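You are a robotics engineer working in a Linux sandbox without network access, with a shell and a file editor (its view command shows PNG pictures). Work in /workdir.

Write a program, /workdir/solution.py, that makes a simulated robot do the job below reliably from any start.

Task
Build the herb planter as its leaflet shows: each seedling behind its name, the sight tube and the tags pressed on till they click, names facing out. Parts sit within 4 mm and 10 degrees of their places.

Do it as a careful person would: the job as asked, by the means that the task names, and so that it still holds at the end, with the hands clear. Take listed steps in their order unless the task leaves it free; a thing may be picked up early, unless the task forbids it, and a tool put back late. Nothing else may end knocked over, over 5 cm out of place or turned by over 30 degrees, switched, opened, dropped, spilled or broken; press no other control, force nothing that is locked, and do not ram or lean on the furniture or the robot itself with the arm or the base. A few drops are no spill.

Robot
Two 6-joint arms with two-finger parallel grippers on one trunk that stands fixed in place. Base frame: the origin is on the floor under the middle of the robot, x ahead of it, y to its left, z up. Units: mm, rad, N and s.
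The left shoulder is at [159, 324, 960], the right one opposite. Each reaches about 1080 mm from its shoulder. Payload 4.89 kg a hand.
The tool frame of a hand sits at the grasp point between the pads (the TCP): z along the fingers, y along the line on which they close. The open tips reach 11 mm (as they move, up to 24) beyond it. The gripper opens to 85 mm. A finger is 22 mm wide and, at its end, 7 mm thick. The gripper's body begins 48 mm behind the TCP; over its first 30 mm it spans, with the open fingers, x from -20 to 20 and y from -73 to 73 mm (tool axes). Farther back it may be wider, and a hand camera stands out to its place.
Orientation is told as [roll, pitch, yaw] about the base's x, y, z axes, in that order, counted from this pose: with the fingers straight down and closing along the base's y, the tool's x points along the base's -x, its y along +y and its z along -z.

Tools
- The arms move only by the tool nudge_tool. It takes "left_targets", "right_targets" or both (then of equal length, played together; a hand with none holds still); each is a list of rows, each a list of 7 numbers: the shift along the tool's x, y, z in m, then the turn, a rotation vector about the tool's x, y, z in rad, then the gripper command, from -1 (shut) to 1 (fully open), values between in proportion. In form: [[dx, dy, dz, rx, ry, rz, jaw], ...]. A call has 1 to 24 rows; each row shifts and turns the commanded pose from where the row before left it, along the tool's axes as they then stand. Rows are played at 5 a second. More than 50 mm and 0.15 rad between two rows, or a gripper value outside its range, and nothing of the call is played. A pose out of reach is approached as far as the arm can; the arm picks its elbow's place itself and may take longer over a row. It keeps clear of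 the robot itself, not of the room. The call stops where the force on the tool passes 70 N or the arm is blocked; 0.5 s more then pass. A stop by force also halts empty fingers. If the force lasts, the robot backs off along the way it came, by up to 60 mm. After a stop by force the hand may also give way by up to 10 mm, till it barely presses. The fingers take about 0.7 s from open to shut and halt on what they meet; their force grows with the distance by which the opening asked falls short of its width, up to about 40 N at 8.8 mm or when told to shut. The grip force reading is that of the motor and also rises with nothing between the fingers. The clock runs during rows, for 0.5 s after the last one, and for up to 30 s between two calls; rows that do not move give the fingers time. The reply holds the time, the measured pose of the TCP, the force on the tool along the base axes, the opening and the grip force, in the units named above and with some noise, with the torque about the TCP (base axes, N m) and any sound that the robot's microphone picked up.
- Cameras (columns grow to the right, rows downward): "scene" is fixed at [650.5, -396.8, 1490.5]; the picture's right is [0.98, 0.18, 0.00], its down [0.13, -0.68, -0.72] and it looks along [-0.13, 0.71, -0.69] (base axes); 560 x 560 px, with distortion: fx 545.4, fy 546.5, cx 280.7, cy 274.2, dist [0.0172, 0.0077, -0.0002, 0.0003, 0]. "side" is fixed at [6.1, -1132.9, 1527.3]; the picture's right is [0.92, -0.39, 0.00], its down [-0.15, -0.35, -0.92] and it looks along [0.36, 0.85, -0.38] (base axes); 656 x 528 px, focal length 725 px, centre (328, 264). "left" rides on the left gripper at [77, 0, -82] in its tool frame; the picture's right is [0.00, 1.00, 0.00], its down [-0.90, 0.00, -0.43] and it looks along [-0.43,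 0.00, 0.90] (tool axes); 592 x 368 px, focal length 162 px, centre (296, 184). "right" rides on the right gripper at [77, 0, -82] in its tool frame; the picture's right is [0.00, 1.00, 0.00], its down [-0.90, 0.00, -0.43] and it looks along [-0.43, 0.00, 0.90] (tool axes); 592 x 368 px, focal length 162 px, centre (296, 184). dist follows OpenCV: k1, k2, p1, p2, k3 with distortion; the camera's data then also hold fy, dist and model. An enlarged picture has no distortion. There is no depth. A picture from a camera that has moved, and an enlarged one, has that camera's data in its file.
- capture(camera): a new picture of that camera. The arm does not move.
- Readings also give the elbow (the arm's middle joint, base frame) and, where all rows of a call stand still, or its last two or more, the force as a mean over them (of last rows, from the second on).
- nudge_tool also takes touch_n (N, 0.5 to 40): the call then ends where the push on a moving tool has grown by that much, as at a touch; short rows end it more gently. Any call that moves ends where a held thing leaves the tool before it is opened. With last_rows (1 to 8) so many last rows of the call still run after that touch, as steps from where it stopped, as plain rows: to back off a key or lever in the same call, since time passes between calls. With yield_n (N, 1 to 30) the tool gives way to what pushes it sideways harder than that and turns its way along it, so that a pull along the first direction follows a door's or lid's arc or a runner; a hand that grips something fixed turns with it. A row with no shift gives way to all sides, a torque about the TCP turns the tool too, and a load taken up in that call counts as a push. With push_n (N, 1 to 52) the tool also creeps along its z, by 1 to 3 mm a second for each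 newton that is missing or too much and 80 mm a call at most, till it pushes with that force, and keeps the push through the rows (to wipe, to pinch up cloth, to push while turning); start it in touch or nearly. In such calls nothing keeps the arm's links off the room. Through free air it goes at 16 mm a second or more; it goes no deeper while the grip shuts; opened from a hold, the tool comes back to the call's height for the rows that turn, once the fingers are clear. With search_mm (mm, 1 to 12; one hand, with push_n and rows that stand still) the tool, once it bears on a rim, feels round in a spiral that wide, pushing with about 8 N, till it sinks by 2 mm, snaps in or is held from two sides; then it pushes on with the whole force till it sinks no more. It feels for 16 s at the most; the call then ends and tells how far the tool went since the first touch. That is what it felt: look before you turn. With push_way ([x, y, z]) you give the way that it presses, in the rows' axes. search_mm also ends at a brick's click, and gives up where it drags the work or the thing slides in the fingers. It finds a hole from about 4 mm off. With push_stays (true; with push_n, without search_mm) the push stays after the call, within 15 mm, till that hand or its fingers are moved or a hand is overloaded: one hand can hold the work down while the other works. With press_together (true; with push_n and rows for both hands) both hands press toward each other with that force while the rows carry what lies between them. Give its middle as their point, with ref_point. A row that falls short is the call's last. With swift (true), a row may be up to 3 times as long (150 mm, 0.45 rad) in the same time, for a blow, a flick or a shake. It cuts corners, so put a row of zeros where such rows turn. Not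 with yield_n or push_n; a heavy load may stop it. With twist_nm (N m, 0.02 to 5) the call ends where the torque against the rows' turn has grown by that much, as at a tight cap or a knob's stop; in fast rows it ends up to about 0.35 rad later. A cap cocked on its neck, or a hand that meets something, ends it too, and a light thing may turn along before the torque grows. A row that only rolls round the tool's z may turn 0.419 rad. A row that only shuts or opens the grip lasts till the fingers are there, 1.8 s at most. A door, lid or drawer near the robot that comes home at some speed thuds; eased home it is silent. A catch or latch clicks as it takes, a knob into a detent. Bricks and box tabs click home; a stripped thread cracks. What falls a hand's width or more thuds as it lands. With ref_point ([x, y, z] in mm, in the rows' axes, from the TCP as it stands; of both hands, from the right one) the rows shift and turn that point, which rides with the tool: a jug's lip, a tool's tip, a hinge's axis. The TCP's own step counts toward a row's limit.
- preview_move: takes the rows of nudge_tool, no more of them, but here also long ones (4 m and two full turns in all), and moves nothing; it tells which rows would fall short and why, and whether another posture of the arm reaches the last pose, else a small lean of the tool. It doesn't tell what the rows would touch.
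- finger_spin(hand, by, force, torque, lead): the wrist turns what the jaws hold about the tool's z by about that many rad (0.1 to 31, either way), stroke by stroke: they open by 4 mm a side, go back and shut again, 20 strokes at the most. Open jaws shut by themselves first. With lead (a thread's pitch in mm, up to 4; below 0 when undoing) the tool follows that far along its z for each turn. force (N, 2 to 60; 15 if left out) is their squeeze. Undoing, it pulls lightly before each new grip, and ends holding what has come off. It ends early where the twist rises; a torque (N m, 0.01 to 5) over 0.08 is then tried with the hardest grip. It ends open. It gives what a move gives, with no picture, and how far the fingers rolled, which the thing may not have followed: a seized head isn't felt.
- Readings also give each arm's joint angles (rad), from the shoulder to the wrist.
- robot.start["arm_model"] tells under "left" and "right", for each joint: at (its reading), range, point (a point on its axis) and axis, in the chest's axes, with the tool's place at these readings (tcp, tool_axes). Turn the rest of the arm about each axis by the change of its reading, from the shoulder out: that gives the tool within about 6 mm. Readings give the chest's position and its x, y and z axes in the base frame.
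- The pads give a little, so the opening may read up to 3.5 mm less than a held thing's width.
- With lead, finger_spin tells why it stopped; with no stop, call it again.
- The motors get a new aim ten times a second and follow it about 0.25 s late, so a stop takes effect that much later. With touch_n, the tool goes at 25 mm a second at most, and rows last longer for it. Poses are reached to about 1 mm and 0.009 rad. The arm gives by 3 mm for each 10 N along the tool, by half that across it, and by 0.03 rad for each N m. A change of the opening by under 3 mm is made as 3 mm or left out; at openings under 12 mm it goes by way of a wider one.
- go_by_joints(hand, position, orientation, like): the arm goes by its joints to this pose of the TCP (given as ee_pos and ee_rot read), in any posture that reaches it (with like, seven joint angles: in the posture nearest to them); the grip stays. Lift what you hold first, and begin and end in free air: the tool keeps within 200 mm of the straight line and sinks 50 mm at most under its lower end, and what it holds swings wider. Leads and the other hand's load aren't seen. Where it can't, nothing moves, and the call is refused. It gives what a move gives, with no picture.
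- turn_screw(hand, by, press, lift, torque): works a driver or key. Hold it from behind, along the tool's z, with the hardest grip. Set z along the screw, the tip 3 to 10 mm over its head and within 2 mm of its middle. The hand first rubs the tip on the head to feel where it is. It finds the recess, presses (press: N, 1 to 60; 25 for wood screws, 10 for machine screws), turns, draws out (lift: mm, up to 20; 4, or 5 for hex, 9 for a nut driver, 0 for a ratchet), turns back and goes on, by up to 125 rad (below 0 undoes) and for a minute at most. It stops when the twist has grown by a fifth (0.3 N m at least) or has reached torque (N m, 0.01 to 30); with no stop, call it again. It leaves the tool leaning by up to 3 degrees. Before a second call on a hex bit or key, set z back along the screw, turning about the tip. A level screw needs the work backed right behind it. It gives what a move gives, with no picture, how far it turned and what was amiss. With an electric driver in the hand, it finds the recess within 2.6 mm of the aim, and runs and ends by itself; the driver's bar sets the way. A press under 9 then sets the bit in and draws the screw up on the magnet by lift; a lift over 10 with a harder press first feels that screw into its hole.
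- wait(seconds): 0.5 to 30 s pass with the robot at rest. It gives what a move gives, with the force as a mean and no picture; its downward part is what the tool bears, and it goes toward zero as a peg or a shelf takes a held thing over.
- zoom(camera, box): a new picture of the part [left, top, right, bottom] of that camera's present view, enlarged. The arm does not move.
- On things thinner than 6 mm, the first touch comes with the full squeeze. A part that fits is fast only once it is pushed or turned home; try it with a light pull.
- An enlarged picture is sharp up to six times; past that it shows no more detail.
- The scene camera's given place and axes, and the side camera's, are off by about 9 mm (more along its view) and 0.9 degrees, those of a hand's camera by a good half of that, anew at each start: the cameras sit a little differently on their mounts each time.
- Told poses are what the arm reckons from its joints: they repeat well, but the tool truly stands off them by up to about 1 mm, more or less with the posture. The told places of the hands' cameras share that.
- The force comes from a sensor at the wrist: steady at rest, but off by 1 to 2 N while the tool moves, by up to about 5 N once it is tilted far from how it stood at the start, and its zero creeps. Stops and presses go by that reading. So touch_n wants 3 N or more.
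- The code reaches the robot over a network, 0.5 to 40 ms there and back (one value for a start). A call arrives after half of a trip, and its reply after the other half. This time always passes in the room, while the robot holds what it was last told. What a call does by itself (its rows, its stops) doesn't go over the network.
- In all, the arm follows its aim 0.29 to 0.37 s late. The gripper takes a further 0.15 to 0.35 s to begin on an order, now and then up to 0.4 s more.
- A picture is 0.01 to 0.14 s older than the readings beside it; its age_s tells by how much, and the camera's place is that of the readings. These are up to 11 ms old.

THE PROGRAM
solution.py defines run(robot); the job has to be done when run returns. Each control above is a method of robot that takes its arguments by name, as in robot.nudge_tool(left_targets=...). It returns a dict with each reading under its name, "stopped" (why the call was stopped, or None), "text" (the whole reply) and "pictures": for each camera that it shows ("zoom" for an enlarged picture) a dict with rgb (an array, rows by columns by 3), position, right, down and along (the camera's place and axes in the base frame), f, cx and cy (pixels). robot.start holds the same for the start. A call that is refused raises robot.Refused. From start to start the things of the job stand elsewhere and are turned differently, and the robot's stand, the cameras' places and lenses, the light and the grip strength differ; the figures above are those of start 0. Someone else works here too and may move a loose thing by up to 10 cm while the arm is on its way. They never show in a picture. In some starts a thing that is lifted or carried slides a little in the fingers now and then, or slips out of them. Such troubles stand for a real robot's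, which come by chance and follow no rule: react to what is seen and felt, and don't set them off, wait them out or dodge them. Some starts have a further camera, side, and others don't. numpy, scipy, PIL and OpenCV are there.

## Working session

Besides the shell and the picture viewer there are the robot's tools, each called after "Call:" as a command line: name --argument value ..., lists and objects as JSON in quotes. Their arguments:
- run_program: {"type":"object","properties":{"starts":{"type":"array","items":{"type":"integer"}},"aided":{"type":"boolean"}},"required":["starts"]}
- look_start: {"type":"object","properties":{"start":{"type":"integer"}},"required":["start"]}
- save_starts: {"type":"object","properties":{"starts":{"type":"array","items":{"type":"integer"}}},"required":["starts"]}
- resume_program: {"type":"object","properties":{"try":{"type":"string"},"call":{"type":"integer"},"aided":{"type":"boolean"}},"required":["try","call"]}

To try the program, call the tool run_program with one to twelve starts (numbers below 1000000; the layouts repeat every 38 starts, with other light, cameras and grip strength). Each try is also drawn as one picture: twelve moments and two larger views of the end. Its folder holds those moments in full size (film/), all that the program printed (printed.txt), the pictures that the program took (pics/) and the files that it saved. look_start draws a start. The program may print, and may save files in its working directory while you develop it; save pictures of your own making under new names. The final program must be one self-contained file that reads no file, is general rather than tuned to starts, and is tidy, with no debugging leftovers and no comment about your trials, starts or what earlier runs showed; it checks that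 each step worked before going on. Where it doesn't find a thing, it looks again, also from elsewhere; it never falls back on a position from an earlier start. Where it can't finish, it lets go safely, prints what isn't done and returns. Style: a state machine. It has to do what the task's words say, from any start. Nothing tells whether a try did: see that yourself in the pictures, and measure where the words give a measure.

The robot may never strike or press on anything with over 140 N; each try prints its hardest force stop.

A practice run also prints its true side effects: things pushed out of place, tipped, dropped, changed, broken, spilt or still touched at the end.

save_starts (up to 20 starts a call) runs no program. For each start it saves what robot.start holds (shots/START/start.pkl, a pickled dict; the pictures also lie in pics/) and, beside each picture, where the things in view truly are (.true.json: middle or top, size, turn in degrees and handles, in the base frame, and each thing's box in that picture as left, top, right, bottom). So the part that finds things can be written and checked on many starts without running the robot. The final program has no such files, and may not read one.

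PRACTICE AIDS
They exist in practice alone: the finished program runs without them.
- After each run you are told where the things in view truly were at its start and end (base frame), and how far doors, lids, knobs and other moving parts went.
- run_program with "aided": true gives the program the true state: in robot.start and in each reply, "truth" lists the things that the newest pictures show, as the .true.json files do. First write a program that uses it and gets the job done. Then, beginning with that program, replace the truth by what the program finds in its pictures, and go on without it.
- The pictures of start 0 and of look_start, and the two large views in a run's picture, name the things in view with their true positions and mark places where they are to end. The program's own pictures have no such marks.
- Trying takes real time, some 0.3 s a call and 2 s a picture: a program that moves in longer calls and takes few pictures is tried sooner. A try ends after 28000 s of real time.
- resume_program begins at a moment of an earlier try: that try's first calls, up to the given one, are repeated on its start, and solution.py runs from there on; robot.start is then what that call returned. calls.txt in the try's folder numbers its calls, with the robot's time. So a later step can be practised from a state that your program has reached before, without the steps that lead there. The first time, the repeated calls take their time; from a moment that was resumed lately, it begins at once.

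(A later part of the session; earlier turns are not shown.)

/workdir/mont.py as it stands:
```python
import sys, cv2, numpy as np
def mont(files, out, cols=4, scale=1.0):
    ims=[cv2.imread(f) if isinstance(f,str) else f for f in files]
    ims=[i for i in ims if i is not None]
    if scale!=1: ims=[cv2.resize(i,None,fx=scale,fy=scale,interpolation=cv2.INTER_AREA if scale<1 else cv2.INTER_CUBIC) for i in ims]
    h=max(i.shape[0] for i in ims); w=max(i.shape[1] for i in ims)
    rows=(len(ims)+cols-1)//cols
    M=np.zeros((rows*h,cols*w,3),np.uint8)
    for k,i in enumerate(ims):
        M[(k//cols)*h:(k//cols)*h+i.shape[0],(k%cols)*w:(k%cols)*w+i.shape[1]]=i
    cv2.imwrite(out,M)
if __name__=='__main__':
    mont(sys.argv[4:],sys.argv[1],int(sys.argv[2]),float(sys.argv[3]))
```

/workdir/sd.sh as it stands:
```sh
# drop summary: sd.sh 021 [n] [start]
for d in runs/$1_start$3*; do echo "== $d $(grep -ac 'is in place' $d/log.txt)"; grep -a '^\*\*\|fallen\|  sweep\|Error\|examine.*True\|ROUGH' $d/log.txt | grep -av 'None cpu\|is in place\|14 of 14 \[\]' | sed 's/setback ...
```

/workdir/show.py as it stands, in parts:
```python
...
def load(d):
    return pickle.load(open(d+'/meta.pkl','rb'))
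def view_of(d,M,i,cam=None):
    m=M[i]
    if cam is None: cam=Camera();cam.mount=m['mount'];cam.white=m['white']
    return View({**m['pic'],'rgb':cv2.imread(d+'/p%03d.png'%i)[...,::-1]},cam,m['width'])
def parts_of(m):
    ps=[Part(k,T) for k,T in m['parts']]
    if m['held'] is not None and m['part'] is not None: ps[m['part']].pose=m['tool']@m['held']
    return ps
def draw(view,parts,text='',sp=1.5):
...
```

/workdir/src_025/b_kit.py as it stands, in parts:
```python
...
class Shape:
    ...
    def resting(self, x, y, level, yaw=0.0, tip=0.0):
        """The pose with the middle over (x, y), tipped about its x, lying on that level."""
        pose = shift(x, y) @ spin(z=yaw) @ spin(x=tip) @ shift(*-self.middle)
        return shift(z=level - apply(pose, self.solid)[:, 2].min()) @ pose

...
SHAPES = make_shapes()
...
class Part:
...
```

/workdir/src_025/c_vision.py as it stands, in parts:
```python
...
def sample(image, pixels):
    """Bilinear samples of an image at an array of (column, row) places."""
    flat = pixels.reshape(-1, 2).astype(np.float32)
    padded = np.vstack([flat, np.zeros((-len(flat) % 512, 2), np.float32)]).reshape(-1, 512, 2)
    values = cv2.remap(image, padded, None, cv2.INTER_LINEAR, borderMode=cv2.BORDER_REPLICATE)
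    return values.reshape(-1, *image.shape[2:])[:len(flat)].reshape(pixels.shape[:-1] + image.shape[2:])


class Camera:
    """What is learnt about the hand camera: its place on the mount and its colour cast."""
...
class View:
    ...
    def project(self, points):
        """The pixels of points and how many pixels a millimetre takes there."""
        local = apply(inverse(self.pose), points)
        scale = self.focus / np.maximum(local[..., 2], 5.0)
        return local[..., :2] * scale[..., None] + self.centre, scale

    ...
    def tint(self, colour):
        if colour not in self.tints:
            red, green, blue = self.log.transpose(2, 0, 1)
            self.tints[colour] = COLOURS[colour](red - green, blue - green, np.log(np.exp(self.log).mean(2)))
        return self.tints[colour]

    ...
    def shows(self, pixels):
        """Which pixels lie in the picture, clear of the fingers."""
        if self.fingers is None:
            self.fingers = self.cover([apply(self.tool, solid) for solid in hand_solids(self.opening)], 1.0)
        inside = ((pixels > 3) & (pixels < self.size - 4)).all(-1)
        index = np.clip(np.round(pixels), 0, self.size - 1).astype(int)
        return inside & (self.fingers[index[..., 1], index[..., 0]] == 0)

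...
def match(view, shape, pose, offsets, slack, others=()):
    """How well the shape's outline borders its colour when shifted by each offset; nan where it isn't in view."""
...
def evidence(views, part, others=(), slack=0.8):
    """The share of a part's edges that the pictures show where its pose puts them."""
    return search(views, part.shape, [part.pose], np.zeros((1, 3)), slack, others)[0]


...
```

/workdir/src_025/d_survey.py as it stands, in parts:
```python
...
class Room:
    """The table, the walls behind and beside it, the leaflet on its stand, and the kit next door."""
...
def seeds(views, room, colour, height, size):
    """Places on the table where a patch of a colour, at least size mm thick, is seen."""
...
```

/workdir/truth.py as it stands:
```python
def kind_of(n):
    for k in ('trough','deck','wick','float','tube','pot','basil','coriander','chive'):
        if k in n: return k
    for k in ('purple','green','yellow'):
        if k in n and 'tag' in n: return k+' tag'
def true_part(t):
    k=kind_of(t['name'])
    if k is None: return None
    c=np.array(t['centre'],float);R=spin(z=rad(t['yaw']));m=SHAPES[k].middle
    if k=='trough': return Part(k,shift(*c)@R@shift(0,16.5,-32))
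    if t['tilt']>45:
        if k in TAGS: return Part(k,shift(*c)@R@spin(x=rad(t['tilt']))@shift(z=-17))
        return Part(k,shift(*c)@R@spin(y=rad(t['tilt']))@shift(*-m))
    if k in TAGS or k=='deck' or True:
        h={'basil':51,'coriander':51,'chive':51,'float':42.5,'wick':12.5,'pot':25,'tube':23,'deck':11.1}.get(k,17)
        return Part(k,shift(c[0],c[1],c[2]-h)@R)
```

View /workdir/v/a.png

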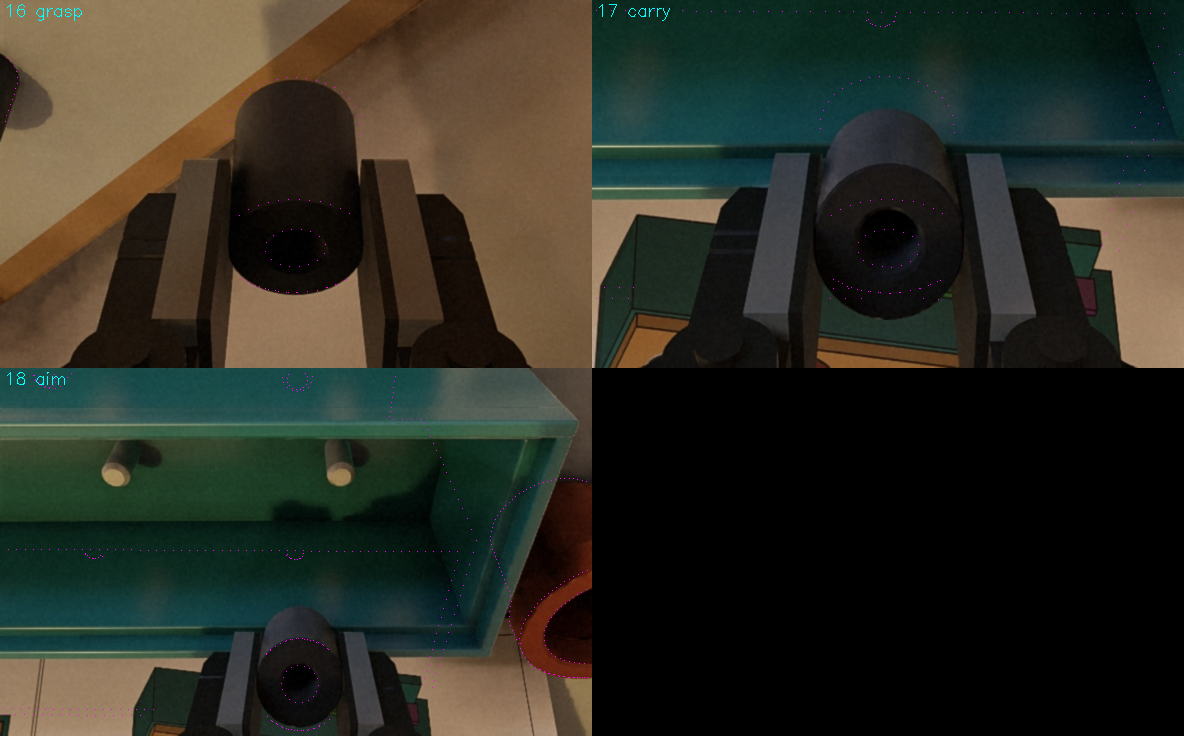

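```bash
cd /workdir && for s in 80 48; do bash sd.sh 026 60 $s; done
```

```text
== runs/026_start80 13
143 s grasp: the fingers closed to 16 mm
  sweep [] []
DROP wick 0.88 [-94.  -0. 109.]
244 s carry: the wick slipped
  sweep ['wick'] []
  fallen? p36..39 wick [633. 472.] 0.84 at [620. 473. 774.] tilt 23 err [-1.4 -0.4  0.2] cpu 2
360 s grasp: the fingers met something on their way down
  sweep [] []
443 s grasp: the fingers met something on their way down
  sweep [] []
525 s grasp: the fingers met something on their way down
  sweep [] []
609 s grasp: the fingers met something on their way down
  sweep [] []
691 s grasp: the fingers met something on their way down
  sweep [] []
  plan #528 wick [617. 474.] ROUGH tilt 8>8 open 34 merit -3.1 cpu 10.0
  sweep ['wick'] [('wick', 0.84, [475.0, 215.0, 752.0])]
DROP wick 0.72 [-14. -12. 132.]
953 s carry: the wick slipped
  sweep ['wick'] []
  fallen? p115..118 wick [621. 392.] 0.93 at [638. 372. 759.] tilt 0 err [-1.4 -0.4 -1. ] cpu 3
DROP pot 0.89 [-94.  -0. 144.]
1358 s carry: the pot slipped
  sweep ['pot'] []
  fallen? p165..168 pot [632. 471.] 0.94 at [632. 469. 822.] tilt 48 err [-0.6 -1.1 -0.7] a70.3 cpu 4
1747 s carry: the chive slipped
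  sweep ['chive'] [('chive', 0.84, [697.0, 98.0, 767.0])]
1877 s grasp: the purple tag slipped
  sweep ['purple tag'] [('purple tag', 0.97, [396.0, 155.0, 748.0])]
DROP purple tag 0.81 [-94. -55. 134.]
2026 s carry: the purple tag slipped
  sweep ['purple tag'] [('purple tag', 0.44, [577.0, 442.0, 757.0])]
  examine p254 purple tag True 0.75 [573. 447. 766.] err [-1.3 -1.  -0.4] a179.8
DROP green tag 0.62 [ 25. -61. 134.]
2219 s carry: the green tag slipped
  sweep ['green tag'] [('green tag', 0.91, [512.0, 333.0, 748.0])]
2390 s carry: the green tag slipped
  sweep ['green tag'] [('green tag', 0.82, [487.0, 255.0, 757.0])]
miss green tag
miss green tag
2526 s carry: row 10 steps farther than a row can; nothing moved
2597 s search: the planter isn't in sight
2673 s search: the planter isn't in sight
2756 s search: the planter isn't in sight
2831 s search: the planter isn't in sight
2887 s search: index 2 is out of bounds for axis 0 with size 2
IndexError: index 2 is out of bounds for axis 0 with size 2
2887 s not done: green tag, yellow tag
== runs/026_start48 11
DROP wick 1.00 [-28.   0.  65.]
203 s carry: the wick slipped
  sweep ['wick'] []
  fallen? p32..35 wick [756. 316.] 0.89 at [751. 314. 772.] tilt 25 err [0.3 0.1 1.4] cpu 3
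DROP wick 1.00 [37. -0. 65.]
384 s carry: the wick slipped
  sweep ['wick'] []
  examine p57 wick True 0.91 [753. 250. 760.] err [0.5 0.1 0.2]
552 s carry: the float slipped
  sweep ['float'] [('float', 0.92, [472.0, 446.0, 754.0])]
DROP pot 0.84 [-109.    3.  143.]
965 s carry: the pot slipped
  sweep ['pot'] [('pot', 0.88, [724.0, 595.0, 765.0]), ('pot', 0.42, [698.0, 491.0, 765.0])]
  fallen? p125..127 pot [698. 491.] 0.99 at [703. 495. 765.] tilt 178 err [ 0.2  0.1 -0.1] a1.5 cpu 3
1069 s grasp: the pot isn't between the fingers
  sweep ['pot'] [('pot', 0.95, [616.0, 519.0, 765.0])]
1159 s grasp: the pot slipped
  sweep ['pot'] [('pot', 0.81, [667.0, 443.0, 764.0])]
1299 s carry: the pot slipped
  sweep ['pot'] [('pot', 0.9, [641.0, 448.0, 764.0])]
  plan #1036 pot [703. 495.] ROUGH tilt 8>8 open 70 merit -6.3 cpu 6.2
  plan #1043 pot [704. 495.] ROUGH tilt 8>8 open 70 merit -6.3 cpu 6.4
  plan #1049 pot [703. 495.] ROUGH tilt 8>8 open 70 merit -6.3 cpu 5.8
  plan #1055 pot [703. 495.] ROUGH tilt 8>8 open 70 merit -6.3 cpu 5.8
  plan #1061 pot [703. 495.] ROUGH tilt 8>8 open 70 merit -6.3 cpu 5.7
  sweep ['pot'] [('pot', 0.44, [552.0, 451.0, 764.0])]
  fallen? p194..197 pot [552. 451.] 1.00 at [551. 449. 765.] tilt 180 err [0.2 0.3 0.3] a0.4 cpu 4
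  plan #1161 pot [551. 449.] ROUGH tilt 0>0 open 70 merit -5.7 cpu 7.1
  plan #1167 pot [551. 449.] ROUGH tilt 0>0 open 70 merit -5.7 cpu 7.6
  plan #1173 pot [551. 449.] ROUGH tilt 0>0 open 70 merit -5.7 cpu 7.2
  plan #1179 pot [551. 449.] ROUGH tilt 0>0 open 70 merit -5.7 cpu 7.2
  plan #1185 pot [551. 449.] ROUGH tilt 0>0 open 70 merit -5.7 cpu 7.3
  plan #1191 pot [551. 450.] ROUGH tilt 0>0 open 70 merit -5.7 cpu 7.4
DROP coriander 0.74 [ 19.   9. 183.]
1944 s carry: the coriander slipped
  sweep ['coriander'] [('coriander', 0.76, [585.0, 310.0, 758.0])]
2054 s carry: stopped in row 4 (left hand): the force on the tool changed by as much as was asked; the commanded pose no
  sweep [] []
2171 s carry: stopped in row 4 (left hand): the force on the tool changed by as much as was asked; the commanded pose no
  sweep [] []
2283 s carry: stopped in row 4 (left hand): the force on the tool changed by as much as was asked; the commanded pose no
  sweep [] []
2392 s carry: stopped in row 1 (left hand): the force on the tool changed by as much as was asked; the commanded pose no
  sweep ['coriander'] [('coriander', 0.5, [534.0, 396.0, 768.0])]
  fallen? p286..289 coriander [534. 396.] 1.00 at [537. 403. 815.] tilt 180 err [-0.3  0.4 23.6] a0.2 cpu 1
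  plan #1745 coriander [537. 403.] ROUGH tilt 0>0 open 52 merit 0.3 cpu 6.5
2531 s carry: stopped in row 6 (left hand): the force on the tool changed by as much as was asked; the commanded pose no
  sweep [] []
  plan #1821 coriander [537. 403.] ROUGH tilt 0>0 open 52 merit 0.3 cpu 6.7
  sweep ['coriander'] []
  fallen? p313..316 coriander [536. 404.] 1.00 at [536. 404. 815.] tilt 180 err [-0.1  0.  23.6] a0.1 cpu 1
  plan #1920 coriander [536. 404.] ROUGH tilt 0>0 open 52 merit 0.3 cpu 7.1
2781 s carry: stopped in row 6 (left hand): the force on the tool changed by as much as was asked; the commanded pose no
  sweep [] []
DROP chive 1.00 [ 38.   0. 135.]
3046 s carry: the chive slipped
  sweep ['chive'] []
  examine p363 chive True 1.00 [753. 250. 803.] err [ 0.7 -0.9 -1.4]
3146 s choose: no way to take the chive
  sweep ['chive'] []
```

```bash
cd /workdir && for s in 50 55 58 60; do bash sd.sh 026 40 $s; done
```

```text
== runs/026_start50 15
  sweep 14 of 14 [('yellow tag', 0.58, [390.0, 323.0, 757.0])]
  examine p17 yellow tag True 0.78 [390. 323. 757.] err [-0.4  0.8  0.1] a179.9
DROP pot 0.59 [-147.    6.  143.]
568 s carry: the pot slipped
  sweep ['pot'] [('pot', 0.48, [721.0, 583.0, 765.0])]
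  fallen? p75..76 pot [721. 583.] 0.92 at [726. 587. 764.] tilt 178 err [ 0.4  0.6 -0.7] a1.7 cpu 4
DROP pot 0.95 [-28.   0. 142.]
729 s carry: the pot slipped
  sweep ['pot'] []
  fallen? p95..98 pot [661. 361.] 0.94 at [660. 358. 823.] tilt 47 err [ 0.3  0.4 -0.1] a68.5 cpu 5
  plan #648 pot [726. 587.] ROUGH tilt 16>16 open 70 merit -7.7 cpu 4.0
  sweep ['pot'] []
  fallen? p122..125 pot [496. 394.] 0.99 at [497. 393. 764.] tilt 180  cpu 4
DROP chive 0.87 [ 38.   1. 182.]
1333 s carry: the chive slipped
  sweep ['chive'] [('chive', 0.71, [707.0, 254.0, 758.0])]
  plan #986 chive [707. 254.] ROUGH tilt 8>8 open 82 merit -11.9 cpu 5.9
  sweep ['chive'] [('chive', 0.83, [482.0, 274.0, 758.0])]
DROP green tag 1.00 [-28. -55.  66.]
1756 s carry: the green tag slipped
  sweep ['green tag'] [('green tag', 0.58, [613.0, 372.0, 757.0])]
  fallen? p214..217 green tag [613. 372.] 0.77 at [607. 369. 769.] tilt 0 err [-0.3  0.  -0.4] a180.0 cpu 14
DROP yellow tag 1.00 [ 38. -56.  66.]
1963 s carry: the yellow tag slipped
  sweep ['yellow tag'] [('yellow tag', 0.55, [603.0, 307.0, 757.0])]
  fallen? p237..240 yellow tag [603. 307.] 0.83 at [596. 305. 769.] tilt 1 err [-0.3  0.6 -0.4] a179.9 cpu 3
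2124 s the planter is built
== runs/026_start55 15
  sweep 14 of 14 [('wick', 0.66, [404.0, 97.0, 753.0])]
  examine p17 wick True 0.95 [404.  97. 753.] err [-0.3 -0.8  0.2]
198 s aim: the planter isn't seen where it was
  sweep [] []
DROP wick 0.89 [-28.  -0. 108.]
376 s carry: the wick slipped
  sweep ['wick'] []
  examine p52 wick True 0.93 [692. 297. 760.] err [-0.5 -0.8  0.4]
miss wick
567 s carry: the wick isn't seen in the fingers
  sweep ['wick'] []
  fallen? p77..80 wick [673. 332.] 0.59 at [696. 237. 771.] tilt 60 err [-1.   5.5 10.6] a59.7 cpu 1
737 s approach: the wick isn't where it was
  sweep ['wick'] []
  examine p93 wick True 0.94 [696. 230. 760.] err [-0.5 -0.6  0.5]
DROP deck 1.00 [  -0. -110.  127.]
954 s carry: the deck slipped
  sweep [] []
DROP tube 1.00 [102.  -1. 143.]
1148 s carry: the tube slipped
  sweep ['tube'] []
  fallen? p141..144 tube [699. 168.] 0.71 at [694. 151. 839.] tilt 43 err [-0.8 -0.2  1.2] a43.3 cpu 12
DROP pot 0.82 [ -48. -148.  185.]
1484 s carry: the pot slipped
  sweep ['pot'] [('pot', 0.86, [632.0, 604.0, 764.0])]
DROP green tag 0.59 [  47. -110.  135.]
1947 s carry: the green tag slipped
  sweep ['green tag'] [('green tag', 0.76, [582.0, 206.0, 757.0])]
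2164 s the planter is built
== runs/026_start58 15
  sweep 14 of 14 [('wick', 0.64, [389.0, 131.0, 752.0]), ('purple tag', 0.6, [452.0, 199.0, 756.0])]
  examine p17 wick True 0.97 [389. 131. 752.] err [-0.8  0.1 -1.3]
  fallen? p14..17 purple tag [389. 131.] 0.85 at [452. 199. 756.] tilt 0 err [-1.3 -0.8 -0.4] a0.2 cpu 4
DROP wick 1.00 [-28.  -0.  65.]
245 s carry: the wick slipped
  sweep ['wick'] []
  examine p39 wick True 0.93 [648. 397. 759.] err [-0.6 -0.5 -1.2]
DROP wick 1.00 [38.  0. 65.]
420 s carry: the wick slipped
  sweep ['wick'] []
  examine p61 wick True 0.93 [643. 331. 759.] err [-1.1 -0.9 -1.1]
DROP pot 1.00 [ 38.  -0. 124.]
887 s carry: the pot slipped
  sweep ['pot'] []
  examine p117 pot True 0.88 [641. 331. 798.] err [-0.7 -0.6 -0.2]
DROP basil 0.79 [-34.   4. 182.]
1054 s carry: the basil slipped
  sweep ['basil'] []
  fallen? p144..147 basil [624. 306.] 0.70 at [530. 243. 758.] tilt 91 err [-7.9 -8.4 -1. ] a90.8 cpu 3
DROP yellow tag 0.58 [ 84. -97. 132.]
1644 s carry: the yellow tag slipped
  sweep ['yellow tag'] [('yellow tag', 0.76, [493.0, 465.0, 748.0])]
1849 s the planter is built
== runs/026_start60 15
  sweep 14 of 14 [('tube', 0.61, [564.0, 693.0, 763.0]), ('yellow tag', 0.56, [450.0, 429.0, 757.0])]
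  examine p18 yellow tag True 0.80 [450. 429. 757.] err [ 0.   0.3 -0.2] a179.9
DROP wick 1.00 [-94.  -1.  65.]
207 s carry: the wick slipped
  sweep ['wick', 'tube'] [('tube', 0.58, [564.0, 693.0, 763.0])]
  examine p35 wick True 0.91 [715. 496. 759.] err [ 0.4 -0.  -0.6]
DROP float 1.00 [101.   0.  84.]
590 s carry: the float slipped
  sweep ['float', 'tube'] [('tube', 0.56, [564.0, 693.0, 763.0])]
  examine p78 float True 0.89 [692. 301. 790.] err [0.  0.4 0.2]
  sweep ['tube'] [('tube', 0.67, [564.0, 693.0, 763.0])]
DROP pot 0.71 [-51.  35. 132.]
1140 s carry: the pot slipped
  sweep ['pot'] []
  fallen? p136..139 pot [745. 450.] 0.91 at [779. 471. 804.] tilt 56 err [0.5 0.1 0.7] a60.9 cpu 5
DROP coriander 0.64 [ 53.  18. 183.]
1399 s carry: the coriander slipped
  sweep ['coriander'] [('coriander', 0.74, [749.0, 296.0, 758.0])]
  plan #1001 coriander [749. 296.] ROUGH tilt 8>8 open 73 merit -12.8 cpu 4.6
1481 s grasp: the fingers met something on their way down
  sweep [] []
  plan #1058 coriander [750. 296.] ROUGH tilt 8>8 open 73 merit -20.0 cpu 4.1
1560 s grasp: the fingers met something on their way down
  sweep [] []
  plan #1115 coriander [754. 295.] ROUGH tilt 8>8 open 82 merit -19.4 cpu 4.3
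  sweep ['coriander'] [('coriander', 0.88, [565.0, 279.0, 758.0])]
DROP green tag 1.00 [-28. -55.  65.]
1996 s carry: the green tag slipped
  sweep ['green tag'] [('green tag', 0.56, [659.0, 442.0, 757.0])]
  fallen? p240..243 green tag [659. 442.] 0.83 at [652. 437. 769.] tilt 0 err [-0.9  0.2 -0.3] a0.6 cpu 13
2204 s the planter is built
```

```bash
cd /workdir && grep -a -n "DROP pot" runs/026_start48/log.txt; awk 'NR>=95' runs/026_start48/log.txt | grep -av "track\|in_hand\|hidden\|None cpu" | cut -c1-170 | head -120
```

```text
116:** DROP pot 0.84 [-109.    3.  143.]
  plan #595 tube [534. 448.] stage tilt 38>54 open 48 merit 5.9 cpu 0.4
     #620 {'touch_n': 3} TOUCH [] off [0.2 0.  0.6] F [1.9, -1.3, -0.3] w 22.4
  plan #624 tube [597. 434.] final tilt 0>0 open 48 merit 8.0 cpu 0.8
     #653 {'touch_n': 4} TOUCH [] off [-0.2 -0.3  8.8] F [0.7, -0.7, -0.7] w 24.0
     #654 {'push_n': 12}  [] off [ 0.1 -0.3  1.7] F [-2.0, -0.1, 15.8] w 24.0
     #655 {'push_n': 34}  ['heard: snap'] off [ 0.2 -0.3  0.9] F [-6.9, 1.7, 32.1] w 24.0
** 935 s the tube is in place
  plan #657 pot [777. 498.] final tilt 8>8 open 74 merit 6.3 cpu 1.9
** DROP pot 0.84 [-109.    3.  143.]
** 965 s setback in carry: the pot slipped
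  sweep ['pot'] [('pot', 0.88, [724.0, 595.0, 765.0]), ('pot', 0.42, [698.0, 491.0, 765.0])]
  examine p127 pot False 0.40 [702. 491. 763.] err [-0.8 -4.3 -1.8]
  fallen? p125..127 pot [698. 491.] 0.99 at [703. 495. 765.] tilt 178 err [ 0.2  0.1 -0.1] a1.5 cpu 3
  plan #745 pot [615. 580.] final tilt 30>30 open 74 merit 3.2 cpu 1.4
** 1069 s setback in grasp: the pot isn't between the fingers
  sweep ['pot'] [('pot', 0.95, [616.0, 519.0, 765.0])]
  plan #803 pot [616. 519.] final tilt 16>16 open 74 merit 5.3 cpu 1.6
     #817 {} the held thing left the tool [] off [-138.6  137.3   42.3] F [0.8, -0.8, -0.8] w 40.0
** 1159 s setback in grasp: the pot slipped
  sweep ['pot'] [('pot', 0.81, [667.0, 443.0, 764.0])]
  plan #869 pot [723. 595.] final tilt 30>30 open 74 merit 2.3 cpu 1.3
     #899 {'touch_n': 4} TOUCH [] off [-0.1 -0.7  1.6] F [0.8, -1.3, 0.4] w 51.5
** 1272 s the pot is in place
  plan #903 pot [667. 443.] stage tilt 12>71 open 74 merit 2.5 cpu 0.9
     #921 {} the held thing left the tool [] off [111.6  30.9 136.8] F [0.1, -0.2, -1.0] w 17.6
** 1299 s setback in carry: the pot slipped
  sweep ['pot'] [('pot', 0.9, [641.0, 448.0, 764.0])]
  plan #972 pot [641. 448.] stage tilt 12>71 open 74 merit 0.8 cpu 0.9
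     #998 {'touch_n': 3} TOUCH [] off [-0.2  0.2  0.6] F [1.4, -0.5, -2.3] w 51.2
  plan #1002 pot [536. 435.] final tilt 0>0 open 74 merit 8.0 cpu 1.3
     #1032 {'touch_n': 4} TOUCH [] off [-0.9 -0.   1.4] F [-0.1, -0.2, -0.3] w 50.9
** 1458 s the pot is in place
  plan #1036 pot [703. 495.] ROUGH tilt 8>8 open 70 merit -6.3 cpu 6.2
  plan #1043 pot [704. 495.] ROUGH tilt 8>8 open 70 merit -6.3 cpu 6.4
  plan #1049 pot [703. 495.] ROUGH tilt 8>8 open 70 merit -6.3 cpu 5.8
  plan #1055 pot [703. 495.] ROUGH tilt 8>8 open 70 merit -6.3 cpu 5.8
  plan #1061 pot [703. 495.] ROUGH tilt 8>8 open 70 merit -6.3 cpu 5.7
     #1086 {'touch_n': 3} TOUCH [] off [ 0.3  0.5 -1.2] F [0.1, -0.3, -0.1] w 43.2
  sweep ['pot'] [('pot', 0.44, [552.0, 451.0, 764.0])]
  examine p197 pot False 0.35 [552. 452. 764.] err [ 1.3  3.1 -0.7] a97.4
  fallen? p194..197 pot [552. 451.] 1.00 at [551. 449. 765.] tilt 180 err [0.2 0.3 0.3] a0.4 cpu 4
  plan #1161 pot [551. 449.] ROUGH tilt 0>0 open 70 merit -5.7 cpu 7.1
  plan #1167 pot [551. 449.] ROUGH tilt 0>0 open 70 merit -5.7 cpu 7.6
  plan #1173 pot [551. 449.] ROUGH tilt 0>0 open 70 merit -5.7 cpu 7.2
  plan #1179 pot [551. 449.] ROUGH tilt 0>0 open 70 merit -5.7 cpu 7.2
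  plan #1185 pot [551. 449.] ROUGH tilt 0>0 open 70 merit -5.7 cpu 7.3
  plan #1191 pot [551. 450.] ROUGH tilt 0>0 open 70 merit -5.7 cpu 7.4
  plan #1197 pot [551. 450.] stage tilt 52>45 open 74 merit 5.3 cpu 0.5
  plan #1203 pot [551. 449.] stage tilt 52>45 open 74 merit 5.9 cpu 0.5
     #1229 {'touch_n': 3} TOUCH [] off [ 0.   0.4 -0.1] F [-0.6, -2.0, 0.9] w 50.9
  plan #1233 pot [565. 393.] stage tilt 22>61 open 74 merit 7.0 cpu 0.5
     #1259 {'touch_n': 3} TOUCH [] off [-0.  -0.2  1.8] F [-1.4, -3.0, 0.7] w 51.2
  plan #1263 pot [612. 343.] final tilt 0>0 open 74 merit 8.0 cpu 1.2
     #1293 {'touch_n': 4} TOUCH [] off [-0.   0.5  1. ] F [0.0, -0.2, -0.1] w 51.2
** 1871 s the pot is in place
  plan #1297 basil [585.  -0.] final tilt 0>0 open 58 merit 8.0 cpu 0.9
     #1327 {'touch_n': 4} TOUCH [] off [-0.1  0.3  1.3] F [-0.2, -0.5, -0.1] w 36.8
     plug 1.00 [0.62 0.   0.  ] err [ 0.8 -0.9  0.3]
** 1916 s the basil is in place
  plan #1331 coriander [757.  83.] final tilt 0>0 open 58 merit 8.0 cpu 0.9
     #1349 {}  ['heard: thud'] off [  8.2 -46.8 118.5] F [-0.7, -0.5, -0.8] w 45.6
** DROP coriander 0.74 [ 19.   9. 183.]
** 1944 s setback in carry: the coriander slipped
  sweep ['coriander'] [('coriander', 0.76, [585.0, 310.0, 758.0])]
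  plan #1401 coriander [585. 310.] stage tilt 22>68 open 58 merit 6.9 cpu 0.3
  plan #1408 coriander [592. 308.] stage tilt 22>68 open 58 merit 7.1 cpu 0.3
  plan #1414 coriander [588. 309.] stage tilt 22>68 open 58 merit 7.1 cpu 0.3
     #1432 {'touch_n': 10} TOUCH [] off [ 0.2 -0.  41.7] F [0.5, 0.9, -2.3] w 36.0
** 2054 s setback in carry: stopped in row 4 (left hand): the force on the tool changed by as much as was asked; the commanded pose now lies on the row's line, as far alo
     #1439 {'touch_n': 3} TOUCH [] off [  80.1 -104.8   23.1] F [-0.3, -1.5, 0.1] w 36.0
  sweep [] []
  plan #1490 coriander [586. 310.] stage tilt 22>68 open 58 merit 6.9 cpu 0.3
  plan #1497 coriander [592. 307.] stage tilt 22>68 open 58 merit 7.1 cpu 0.3
     #1515 {'touch_n': 10} TOUCH [] off [ 0.  -0.  43.5] F [1.0, 1.3, -1.1] w 35.2
** 2171 s setback in carry: stopped in row 4 (left hand): the force on the tool changed by as much as was asked; the commanded pose now lies on the row's line, as far alo
     #1522 {'touch_n': 3} TOUCH [] off [  79.9 -106.1   23.7] F [-0.1, -1.2, 1.4] w 35.2
  sweep [] []
  plan #1573 coriander [588. 308.] stage tilt 22>68 open 58 merit 6.8 cpu 0.3
     #1592 {'touch_n': 10} TOUCH [] off [-0.2  0.6 41.2] F [0.2, 1.4, -1.8] w 35.2
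** 2283 s setback in carry: stopped in row 4 (left hand): the force on the tool changed by as much as was asked; the commanded pose now lies on the row's line, as far alo
     #1599 {'touch_n': 3} TOUCH [] off [  80.8 -107.1   22.8] F [0.1, -0.9, 0.9] w 35.2
  sweep [] []
  plan #1650 coriander [587. 308.] stage tilt 22>68 open 58 merit 6.9 cpu 0.3
     #1669 {'touch_n': 10} the held thing left the tool [] off [ 0.3 -0.3 84.3] F [0.4, 0.9, -2.7] w 0.0
     #1670 {'touch_n': 10} TOUCH [] off [ 0.2 -0.4 81.4] F [0.8, 1.1, -1.0] w 0.0
** 2392 s setback in carry: stopped in row 1 (left hand): the force on the tool changed by as much as was asked; the commanded pose now lies on the row's line, as far alo
     #1671 {} the held thing left the tool []  F [1.0, 0.8, -3.6] w 0.0
  sweep ['coriander'] [('coriander', 0.5, [534.0, 396.0, 768.0])]
     plug 0.26 [0.04 0.   0.  ] err [ -3.2  -6.8 -23. ]
     plug 0.67 [0. 0. 0.] err [ -3.2  -6.8 -23. ]
     plug 0.22 [0. 0. 0.] err [ -3.2  -6.8 -23. ]
     plug 0.12 [0.01 0.   0.  ] err [ -3.2  -6.8 -23. ]
  examine p289 coriander False 0.12 [534. 396. 768.] err [ -3.2  -6.8 -23. ]
  fallen? p286..289 coriander [534. 396.] 1.00 at [537. 403. 815.] tilt 180 err [-0.3  0.4 23.6] a0.2 cpu 1
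  plan #1745 coriander [537. 403.] ROUGH tilt 0>0 open 52 merit 0.3 cpu 6.5
     #1763 {'touch_n': 10} TOUCH [] off [ 0.4 -0.2 46.5] F [-0.6, 0.0, 0.3] w 35.5
** 2531 s setback in carry: stopped in row 6 (left hand): the force on the tool changed by as much as was asked; the commanded pose now lies on the row's line, as far alo
     #1770 {'touch_n': 3} TOUCH [] off [-14.7 -59.8  46.7] F [-0.2, 0.1, 1.2] w 35.5
  sweep [] []
  plan #1821 coriander [537. 403.] ROUGH tilt 0>0 open 52 merit 0.3 cpu 6.7
     #1845 {'touch_n': 3} TOUCH [] off [-0.1  0.1 20.2] F [-2.5, -1.7, 4.6] w 35.2
  sweep ['coriander'] []
  fallen? p313..316 coriander [536. 404.] 1.00 at [536. 404. 815.] tilt 180 err [-0.1  0.  23.6] a0.1 cpu 1
  plan #1920 coriander [536. 404.] ROUGH tilt 0>0 open 52 merit 0.3 cpu 7.1
     #1938 {'touch_n': 10} TOUCH [] off [-0.1 -0.5 51. ] F [-1.2, -0.2, 1.1] w 35.2
** 2781 s setback in carry: stopped in row 6 (left hand): the force on the tool changed by as much as was asked; the commanded pose now lies on the row's line, as far alo
     #1945 {'touch_n': 3} TOUCH [] off [ 15.3 -60.2  51.2] F [-0.8, 0.2, -0.5] w 35.2
  sweep [] []
  plan #1996 coriander [535. 404.] stage tilt 45>45 open 58 merit 6.2 cpu 0.3
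  plan #2002 coriander [536. 403.] stage tilt 45>45 open 58 merit 6.2 cpu 0.3
  plan #2008 coriander [536. 403.] stage tilt 45>45 open 58 merit 6.2 cpu 0.3
  plan #2014 coriander [536. 403.] stage tilt 45>45 open 58 merit 6.2 cpu 0.3
  plan #2020 coriander [536. 403.] stage tilt 45>45 open 58 merit 6.2 cpu 0.3
     #2045 {'touch_n': 3} TOUCH [] off [-0.3  0.2  1.4] F [-1.2, -2.6, 0.7] w 35.5
  plan #2049 coriander [535. 403.] stage tilt 38>52 open 58 merit 6.2 cpu 0.3
     #2075 {'touch_n': 3} TOUCH [] off [0.2 0.  1. ] F [-0.8, -2.3, -0.1] w 35.5
  plan #2079 coriander [597. 389.] final tilt 0>3 open 58 merit 8.0 cpu 1.1
     #2110 {'touch_n': 4} TOUCH [] off [0.3 1.2 0.6] F [-1.2, -1.2, 0.4] w 36.5
     plug 1.00 [0.   0.79 0.24] err [ 0.3 -0.6 -0.1]
** 3016 s the coriander is in place
```

```bash
cd /workdir && grep -av "in_hand\|hidden\|None cpu" runs/026_start47/log.txt | sed -n 1,75p | cut -c1-170
```

```text
  sweep 14 of 14 [('wick', 0.47, [641.0, 513.0, 752.0]), ('yellow tag', 0.47, [397.0, 242.0, 758.0])]
  room 341.0 684.0 740.6 [752.2 306.2] 0.1 mount [0.4 1.7 0.9] [-0.13  0.02  0.28] missing ['wick', 'yellow tag']
  examine p17 wick False 0.42 [643. 512. 749.] err [229.6  97.1  -4.1] a90.0
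  examine p21 yellow tag False 0.61 [397. 242. 758.] err [ 0.5 -0.1  1. ] a179.7
  fallen? p18..21 yellow tag [397. 242.] 0.58 at [397. 242. 758.] tilt 0 err [ 0.5 -0.1  1. ] a179.5 cpu 4
  plan #130 wick [413. 414.] final tilt 0>0 open 44 merit 8.0 cpu 1.1
     p22 track wick 0.96 moved [-0.3  0.2 -0. ] err [-0.6 -0.7  0.1]
     p23 track wick 0.90 moved [0.1 0.1 0. ] err [-0.5 -0.6  0.1]
** DROP wick 1.00 [-94.  -0.  65.]
** 229 s setback in carry: the wick slipped
  sweep ['wick'] []
  examine p37 wick True 0.91 [657. 458. 760.] err [ 0.1 -0.6 -0.3]
  examine p41 wick False 0.91 [657. 458. 760.] err [ 0.1 -0.7  0.2]
  examine p41 wick False 0.14 [655. 389. 762.] err [ -2.1 -69.5   1.8]
  examine p45 wick False 0.13 [657. 325. 761.] err [  -0.3 -133.7    1.1]
  plan #276 wick [657. 458.] final tilt 0>0 open 44 merit -5.0 cpu 0.7
     p46 track wick 0.90 moved [-0.2  0.1  0. ] err [-0.1 -0.5  0.2]
     #284 {'touch_n': 5} TOUCH []  F [0.5, 0.6, -0.3] w 43.6
** 417 s setback in grasp: the fingers met something on their way down
  sweep ['wick'] [('wick', 0.63, [389.0, 43.0, 753.0])]
  examine p58 wick True 0.96 [388.  43. 753.] err [ 0.4 -0.6 -0.3]
  plan #359 wick [657. 458.] final tilt 0>0 open 44 merit -5.6 cpu 0.7
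     p59 track wick 0.92 moved [-0.1 -0.  -0. ] err [-0.1 -0.6  0.2]
     #367 {'touch_n': 5} TOUCH []  F [0.3, 0.0, -0.4] w 44.0
** 540 s setback in grasp: the fingers met something on their way down
     p67 track wick 0.71 moved [0. 0. 0.] err [ 0.4 -0.6 -0.3]
  sweep ['wick'] []
  examine p71 wick False 0.90 [657. 459. 760.] err [ 0.2 -0.5 -0.3]
  examine p71 wick False 0.11 [663. 390. 759.] err [  5.6 -69.4  -0.5]
  examine p75 wick False 0.92 [657. 458. 760.] err [ 0.  -0.6 -0.2]
  examine p75 wick False 0.13 [665. 390. 759.] err [  7.9 -68.8  -0.6]
  examine p79 wick False 0.11 [659. 324. 759.] err [   2.  -135.1   -0.5]
  plan #491 wick [657. 459.] final tilt 0>0 open 29 merit -8.0 cpu 0.8
     p80 track wick 0.96 moved [0.  0.2 0. ] err [ 0.2 -0.2  0.2]
     p81 track wick 0.87 moved [-0.2 -0.2  0. ] err [-0.1 -0.4  0.2]
     p84 track trough 0.84 moved [0.6 0.5 0. ] err [ 1.  -0.   0.6] a0.5
     #521 {'touch_n': 4} TOUCH [] off [-0.2 -0.1 -1.3] F [0.1, 1.0, 0.2] w 18.8
     p85 track wick 0.89 moved [-0.8 -0.3 -0.6] err [-0.3 -0.5  0.3]
** 756 s the wick is in place
  plan #525 wick [426. 648.] final tilt 16>16 open 44 merit 5.5 cpu 0.3
     p86 track wick 0.94 moved [-0.3  0.4  0. ] err [-0.6  0.   0.1]
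     p87 track wick 0.93 moved [0.1 0.3 0. ] err [-0.5  0.3  0.1]
     p90 track trough 0.98 moved [-0.2 -0.3 -0. ] err [ 0.3 -0.5  0.6] a0.4
     #556 {'touch_n': 4} TOUCH [] off [-0.1  0.1 -0.7] F [-1.1, 2.3, 0.7] w 19.6
     p91 track wick 0.94 moved [-1.1  0.1  0.2] err [-0.5 -0.3  1.1]
** 806 s the wick is in place
  sweep ['wick'] []
  examine p103 wick False 0.12 [657. 323. 760.] err [  0.5 -69.7   0.4]
  examine p111 wick False 0.12 [662. 324. 761.] err [  4.9 -69.3   1.5]
** 965 s setback in search_closely: no wick in sight
  sweep ['wick'] [('wick', 0.63, [388.0, 43.0, 753.0])]
  examine p123 wick True 0.96 [388.  43. 753.] err [ 0.3 -0.8 -0. ]
  plan #754 wick [388.  43.] final tilt 0>0 open 44 merit 8.0 cpu 0.7
     p124 track wick 0.92 moved [0.5 0.3 0. ] err [ 0.8 -0.5 -0. ]
     p125 track wick 0.91 moved [-0.4  0.2  0. ] err [ 0.4 -0.3 -0. ]
     p128 track trough 0.82 moved [0.5 0.1 0. ] err [ 0.7 -0.5  0.6] a0.4
     #784 {'touch_n': 4} TOUCH [] off [-0.2 -0.  -0. ] F [-0.4, 2.0, 0.2] w 19.6
     p129 track wick 0.91 moved [-0.8 -0.1  0.1] err [-0.4 -0.7  1. ]
** 1114 s the wick is in place
  plan #788 float [493. 598.] final tilt 8>8 open 29 merit 6.7 cpu 0.5
     p130 track float 0.92 moved [2.6 4.1 0. ] err [ 0.6 -0.5  0.1]
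  plan #794 float [496. 602.] final tilt 8>8 open 29 merit 6.6 cpu 0.5
     p131 track float 0.94 moved [-0.2 -0.  -0. ] err [ 0.4 -0.5  0.1]
     p132 track float 0.91 moved [0.2 0.2 0. ] err [ 0.6 -0.4  0.1]
** DROP float 0.77 [ 82.  -1. 161.]
** 1147 s setback in carry: the float slipped
  sweep ['float'] [('float', 0.44, [900.0, 589.0, 750.0])]
  examine p146 float False 0.56 [658. 263. 790.] err [18.3 -7.2 10.3]
  fallen? p143..146 float [657. 283.] 0.96 at [640. 270. 782.] tilt 57 err [-0.  -0.4  1.8] a86.7 cpu 7
  plan #889 float [640. 270.] ROUGH tilt 0>0 open 58 merit -6.5 cpu 11.8
     p147 track float 0.99 moved [ 0.1 -0.   0. ] err [ 0.  -0.4  1.8] a86.8
     p148 track float 0.91 moved [-0.   0.1 -0. ] err [ 0.  -0.3  1.8] a86.6
     #907 {'touch_n': 10} TOUCH [] off [-0.6 -3.9 84.7] F [-0.1, -5.0, 0.8] w 19.6
** 1295 s setback in carry: stopped in row 2 (left hand): the force on the tool changed by as much as was asked; the commanded pose now lies on the row's line, as far alo
     #914 {'touch_n': 3} TOUCH [] off [ 188.1 -244.9   26.3] F [1.1, 2.4, -4.7] w 6.8
```

```bash
cd /workdir && cat t_sv.py; python3 show.py 026_47 2 3 4 5 cols=2 scale=1.0 raw
```

```text
# offline survey on recorded pictures: python3 t_sv.py 021 020 ...
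import sys,time
from multiprocessing import Pool
exec(open('show.py').read().split("if __name__")[0])
class FakeArm:
    reading={'time':0}
    def line(s,*a,**k): pass
def one(d):
    M=load(d);j=Job.__new__(Job);j.camera=Camera();j.arm=FakeArm();j.parts=[];j.seated={};j.setbacks=0;j.mistakes=[];j.report=lambda t:None
    it=iter(range(len(M)))
    j.picture=lambda *a:view_of(d,M,next(it),j.camera);j.view_from=lambda *a:j.picture()
    T={}
    for m in M[:14]:
        for t in m['truth']:
            p=true_part(t)
            if p: T[(t['name'],tuple(np.round(np.array(t['centre'])/10)))]=p
    try: j.find_table();j.survey()
    except Exception as e: return d[5:]+' '+repr(e)+' '+str(j.camera.white.round())
    bad=[];low=[];j.parts+=j.doubtful
    for p in j.parts:
        e=min([np.linalg.norm(p.middle-q.middle) for q in T.values() if q.kind==p.kind],default=99)
        if e>4.5: bad.append((p.kind,int(e),round(float(p.score),2)))
        elif p.score<SURE: low.append((p.kind,round(float(p.score),2)))
    return ' '.join(map(str,(d[5:],(j.room.front,j.room.left)==tuple(M[min(20,len(M)-1)]['room'][:2]),(j.camera.white/M[1]['white']).round(2),'missing',[k for k,v in j.missing.items() if v],'bad',bad,'low',low)))
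if __name__=='__main__':
    ds={}
    for r in sys.argv[1:]:
        for d in sorted(glob.glob('runs/'+r+'*')): ds.setdefault(d.split('start')[1],d)
    with Pool(2) as p:
        for l in p.imap(one,list(ds.values())): print(l,flush=True)
```

View /workdir/v/a.png

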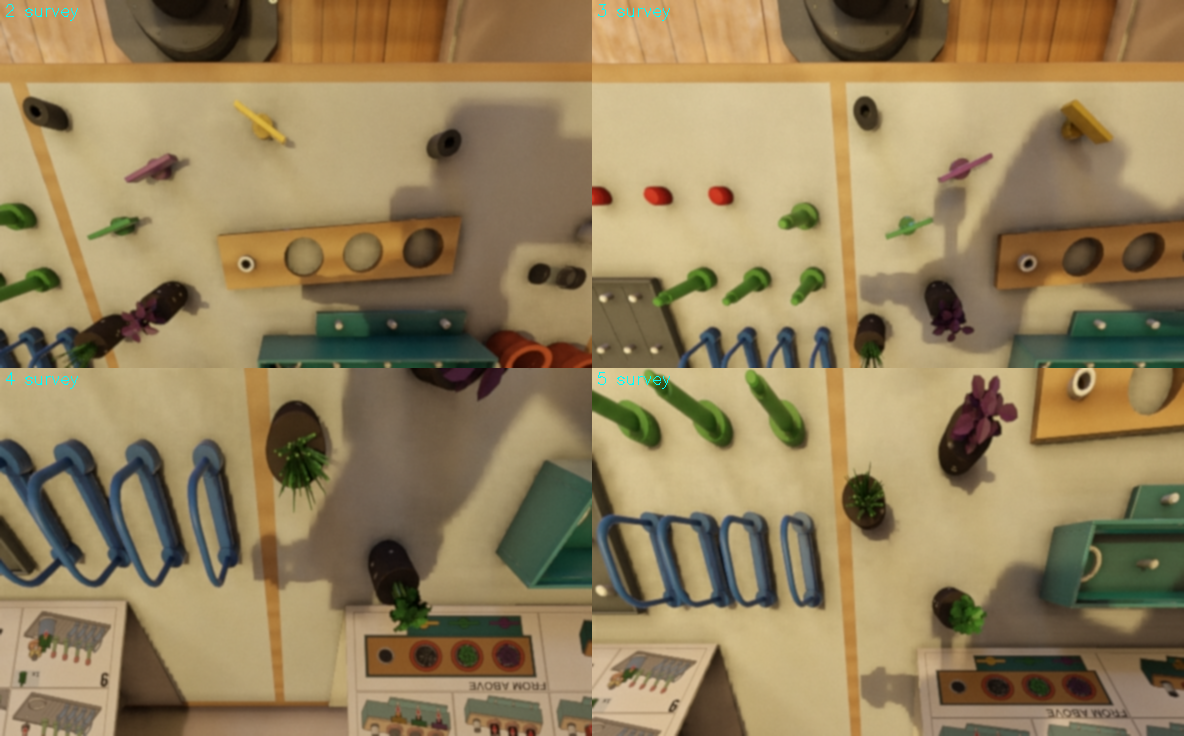

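```bash
cd /workdir && cat > t_w.py <<'E'
exec(open('show.py').read().split("if __name__")[0])
d='runs/026_start47';M=load(d);m=M[20]
cam=Camera();cam.mount=m['mount'];cam.white=m['white'];print(cam.white)
room=Room(*m['room'][:3]);room.leaflet=m['room'][3]
V=[view_of(d,M,i,cam) for i in range(1,9)]
p=Part('wick',SHAPES['wick'].resting(388,44,740.6))
for v in V:
    px=v.project(p.middle)[0]
    if v.shows(px):
        print(px.round(),sample(v.rgb,px[None]).round(),sample(v.tint('dark'),px[None]),sample(v.log,px[None]).round(2),match(v,p.shape,p.pose,np.zeros((1,3)),2.5),match(v,p.shape,p.pose,np.zeros((1,3)),1.6),evidence([v],p))
print([s.round() for s in seeds(V,room,'dark',13,10)])
E
python3 t_w.py
```

```text
[173.10281 149.36261 105.19744]
[ 47. 114.] [[63. 51. 32.]] [0.5136959] [[-0.92 -0.97 -1.07]] [0.39675177] [0.27628432] 0.8818611450195313
[275. 114.] [[56. 45. 24.]] [0.76244414] [[-1.01 -1.07 -1.29]] [0.24100346] [0.13098624] 0.8064669136689088
[array([347., 399., 754.]), array([411., 413., 754.]), array([425., 657., 754.]), array([469., 675., 754.]), array([503., 674., 754.]), array([526., 676., 754.]), array([539., 676., 754.]), array([544., 554., 754.]), array([546., 591., 754.]), array([562., 675., 754.]), array([581., 676., 754.]), array([612., 676., 754.]), array([637., 513., 754.]), array([348., 171., 754.]), array([385.,  33., 754.]), array([391.,  52., 754.]), array([509., 429., 754.]), array([567., 127., 754.]), array([619.,  30., 754.]), array([344.,  64., 754.]), array([346.,  25., 754.]), array([504., 358., 754.]), array([510., 294., 754.]), array([612.,  46., 754.]), array([601.,  41., 754.]), array([702., 130., 754.]), array([521., 216., 754.]), array([542., 108., 754.]), array([578., 138., 754.]), array([616.,  14., 754.]), array([662., 448.,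 754.]), array([516., 331., 754.]), array([516., 267., 754.]), array([663., 514., 754.]), array([693., 675., 754.]), array([742., 676., 754.]), array([780., 674., 754.]), array([813., 673., 754.]), array([929., 553., 754.]), array([927., 565., 754.])]
```

```bash
cd /workdir && sed -i 's/j.mistakes=\[\];/j.mistakes=[];j.move=None;/' t_sv.py && time python3 t_sv.py 026 022 021 020 > v/sv_base.txt; cut -c1-200 v/sv_base.txt | grep -v "missing \[\] bad \[\] low \[\]"; wc -l v/sv_base.txt
```

```text
Still running in the background as job /tmp/bash_jobs.1000/cedbc8c7da46 (pid 10658).
```

```bash
cd /workdir && grep -a "track wick" runs/026_start59/log.txt | tail -7 | cut -c1-120; grep -a -A4 "ROUGH" runs/026_start49/log.txt | head -12 | cut -c1-140;  grep -a -B4 "met something" runs/026_start80/log.txt | grep -av "^\*\*\|sweep" | head -30 | cut -c1-140
```

```text
     p47 track wick 0.69 moved [0. 0. 0.] err [-0. -1.  1.] a90.3
     p56 track wick 0.68 moved [0. 0. 0.] err [-0.1  3.2  1. ] a92.8
     p65 track wick 0.65 moved [0. 0. 0.] err [-0.1 -1.4  1. ] a92.7
     p74 track wick 0.64 moved [0. 0. 0.] err [-0.2 -0.2  1. ] a89.1
     p83 track wick 0.66 moved [0. 0. 0.] err [-0.1  3.2  1. ] a91.6
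     p92 track wick 0.64 moved [0. 0. 0.] err [-0.  -1.6  1. ] a91.2
     p101 track wick 0.59 moved [0. 0. 0.] err [-0.3 -0.2  1. ] a90.0
  plan #178 wick [702. 491.] ROUGH tilt 8>8 open 31 merit -10.0 cpu 7.0
     p30 track wick 0.90 moved [ 0.3 -0.1  0. ] err [0.3 0.2 0.5]
     #185 {'touch_n': 5} TOUCH []  F [-0.1, 0.2, 1.6] w 31.6
** 284 s setback in grasp: the fingers met something on their way down
  sweep [] []
  plan #234 wick [702. 491.] ROUGH tilt 8>8 open 31 merit -11.9 cpu 7.7
     p39 track wick 0.96 moved [0.2 0.2 0. ] err [-0.1  0.3  0.5]
     #243 {'touch_n': 5} TOUCH []  F [0.0, -1.3, -0.5] w 31.2
** 378 s setback in grasp: the fingers met something on their way down
  sweep [] []
  plan #293 wick [702. 492.] ROUGH tilt 8>8 open 31 merit -17.7 cpu 7.3
     p48 track wick 0.90 moved [ 0.3 -0.3  0. ] err [0.3 0.3 0.5]
  fallen? p36..39 wick [633. 472.] 0.84 at [620. 473. 774.] tilt 23 err [-1.4 -0.4  0.2] cpu 2
  plan #240 wick [620. 473.] final tilt 12>16 open 29 merit -11.7 cpu 0.7
     p40 track wick 0.92 moved [ 0.2 -0.2  0. ] err [-1.2 -0.6  0.2]
     #247 {'touch_n': 5} TOUCH []  F [-0.2, 0.7, 1.5] w 29.1
  plan #296 wick [618. 473.] stage tilt 12>23 open 29 merit -16.0 cpu 0.8
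     p49 track wick 0.99 moved [ 0.4 -0.2  0. ] err [-1.5 -0.2  0.2]
     #304 {'touch_n': 5} TOUCH []  F [-0.3, 0.1, 1.3] w 28.8
  plan #353 wick [618. 473.] stage tilt 12>23 open 29 merit -22.2 cpu 0.8
     p58 track wick 0.87 moved [ 1.3 -0.6  0. ] err [-0.5 -0.3  0.2]
     #362 {'touch_n': 5} TOUCH []  F [-0.3, 0.0, 1.3] w 28.8
  plan #412 wick [618. 474.] stage tilt 12>23 open 29 merit -24.0 cpu 0.8
     p67 track wick 0.99 moved [-0.  -0.2 -0. ] err [-2.  -0.7  0.2]
     #420 {'touch_n': 5} TOUCH []  F [0.3, 0.3, 0.2] w 29.1
  plan #469 wick [618. 474.] final tilt 12>16 open 29 merit -29.2 cpu 0.6
     p76 track wick 0.81 moved [ 1.8 -0.9  0. ] err [-1.  -0.9  0.2]
     #478 {'touch_n': 5} TOUCH []  F [1.9, 1.9, 0.4] w 29.1
```

```bash
cd /workdir && cat > multi.py <<'E'
# python3 multi.py RUN_START:i ... [raw] [cols=3]
exec(open('show.py').read().split("if __name__")[0])
o=dict(a.split('=') for a in sys.argv[1:] if '=' in a);ims=[]
for a in sys.argv[1:]:
    if ':' in a:
        r,i=a.split(':');d='runs/'+r.replace('_','_start');M=load(d);i=int(i)
        ims.append(draw(view_of(d,M,i),[] if 'raw' in sys.argv else parts_of(M[i]),'%s %d %s'%(r,i,M[i]['state'])))
mont(ims,'v/a.png',int(o.get('cols',2)),float(o.get('scale',1)))
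E
python3 multi.py 026_59:47 026_49:30 026_80:40 026_47:147 026_47:46 026_80:49
```

```text
(no output)
```

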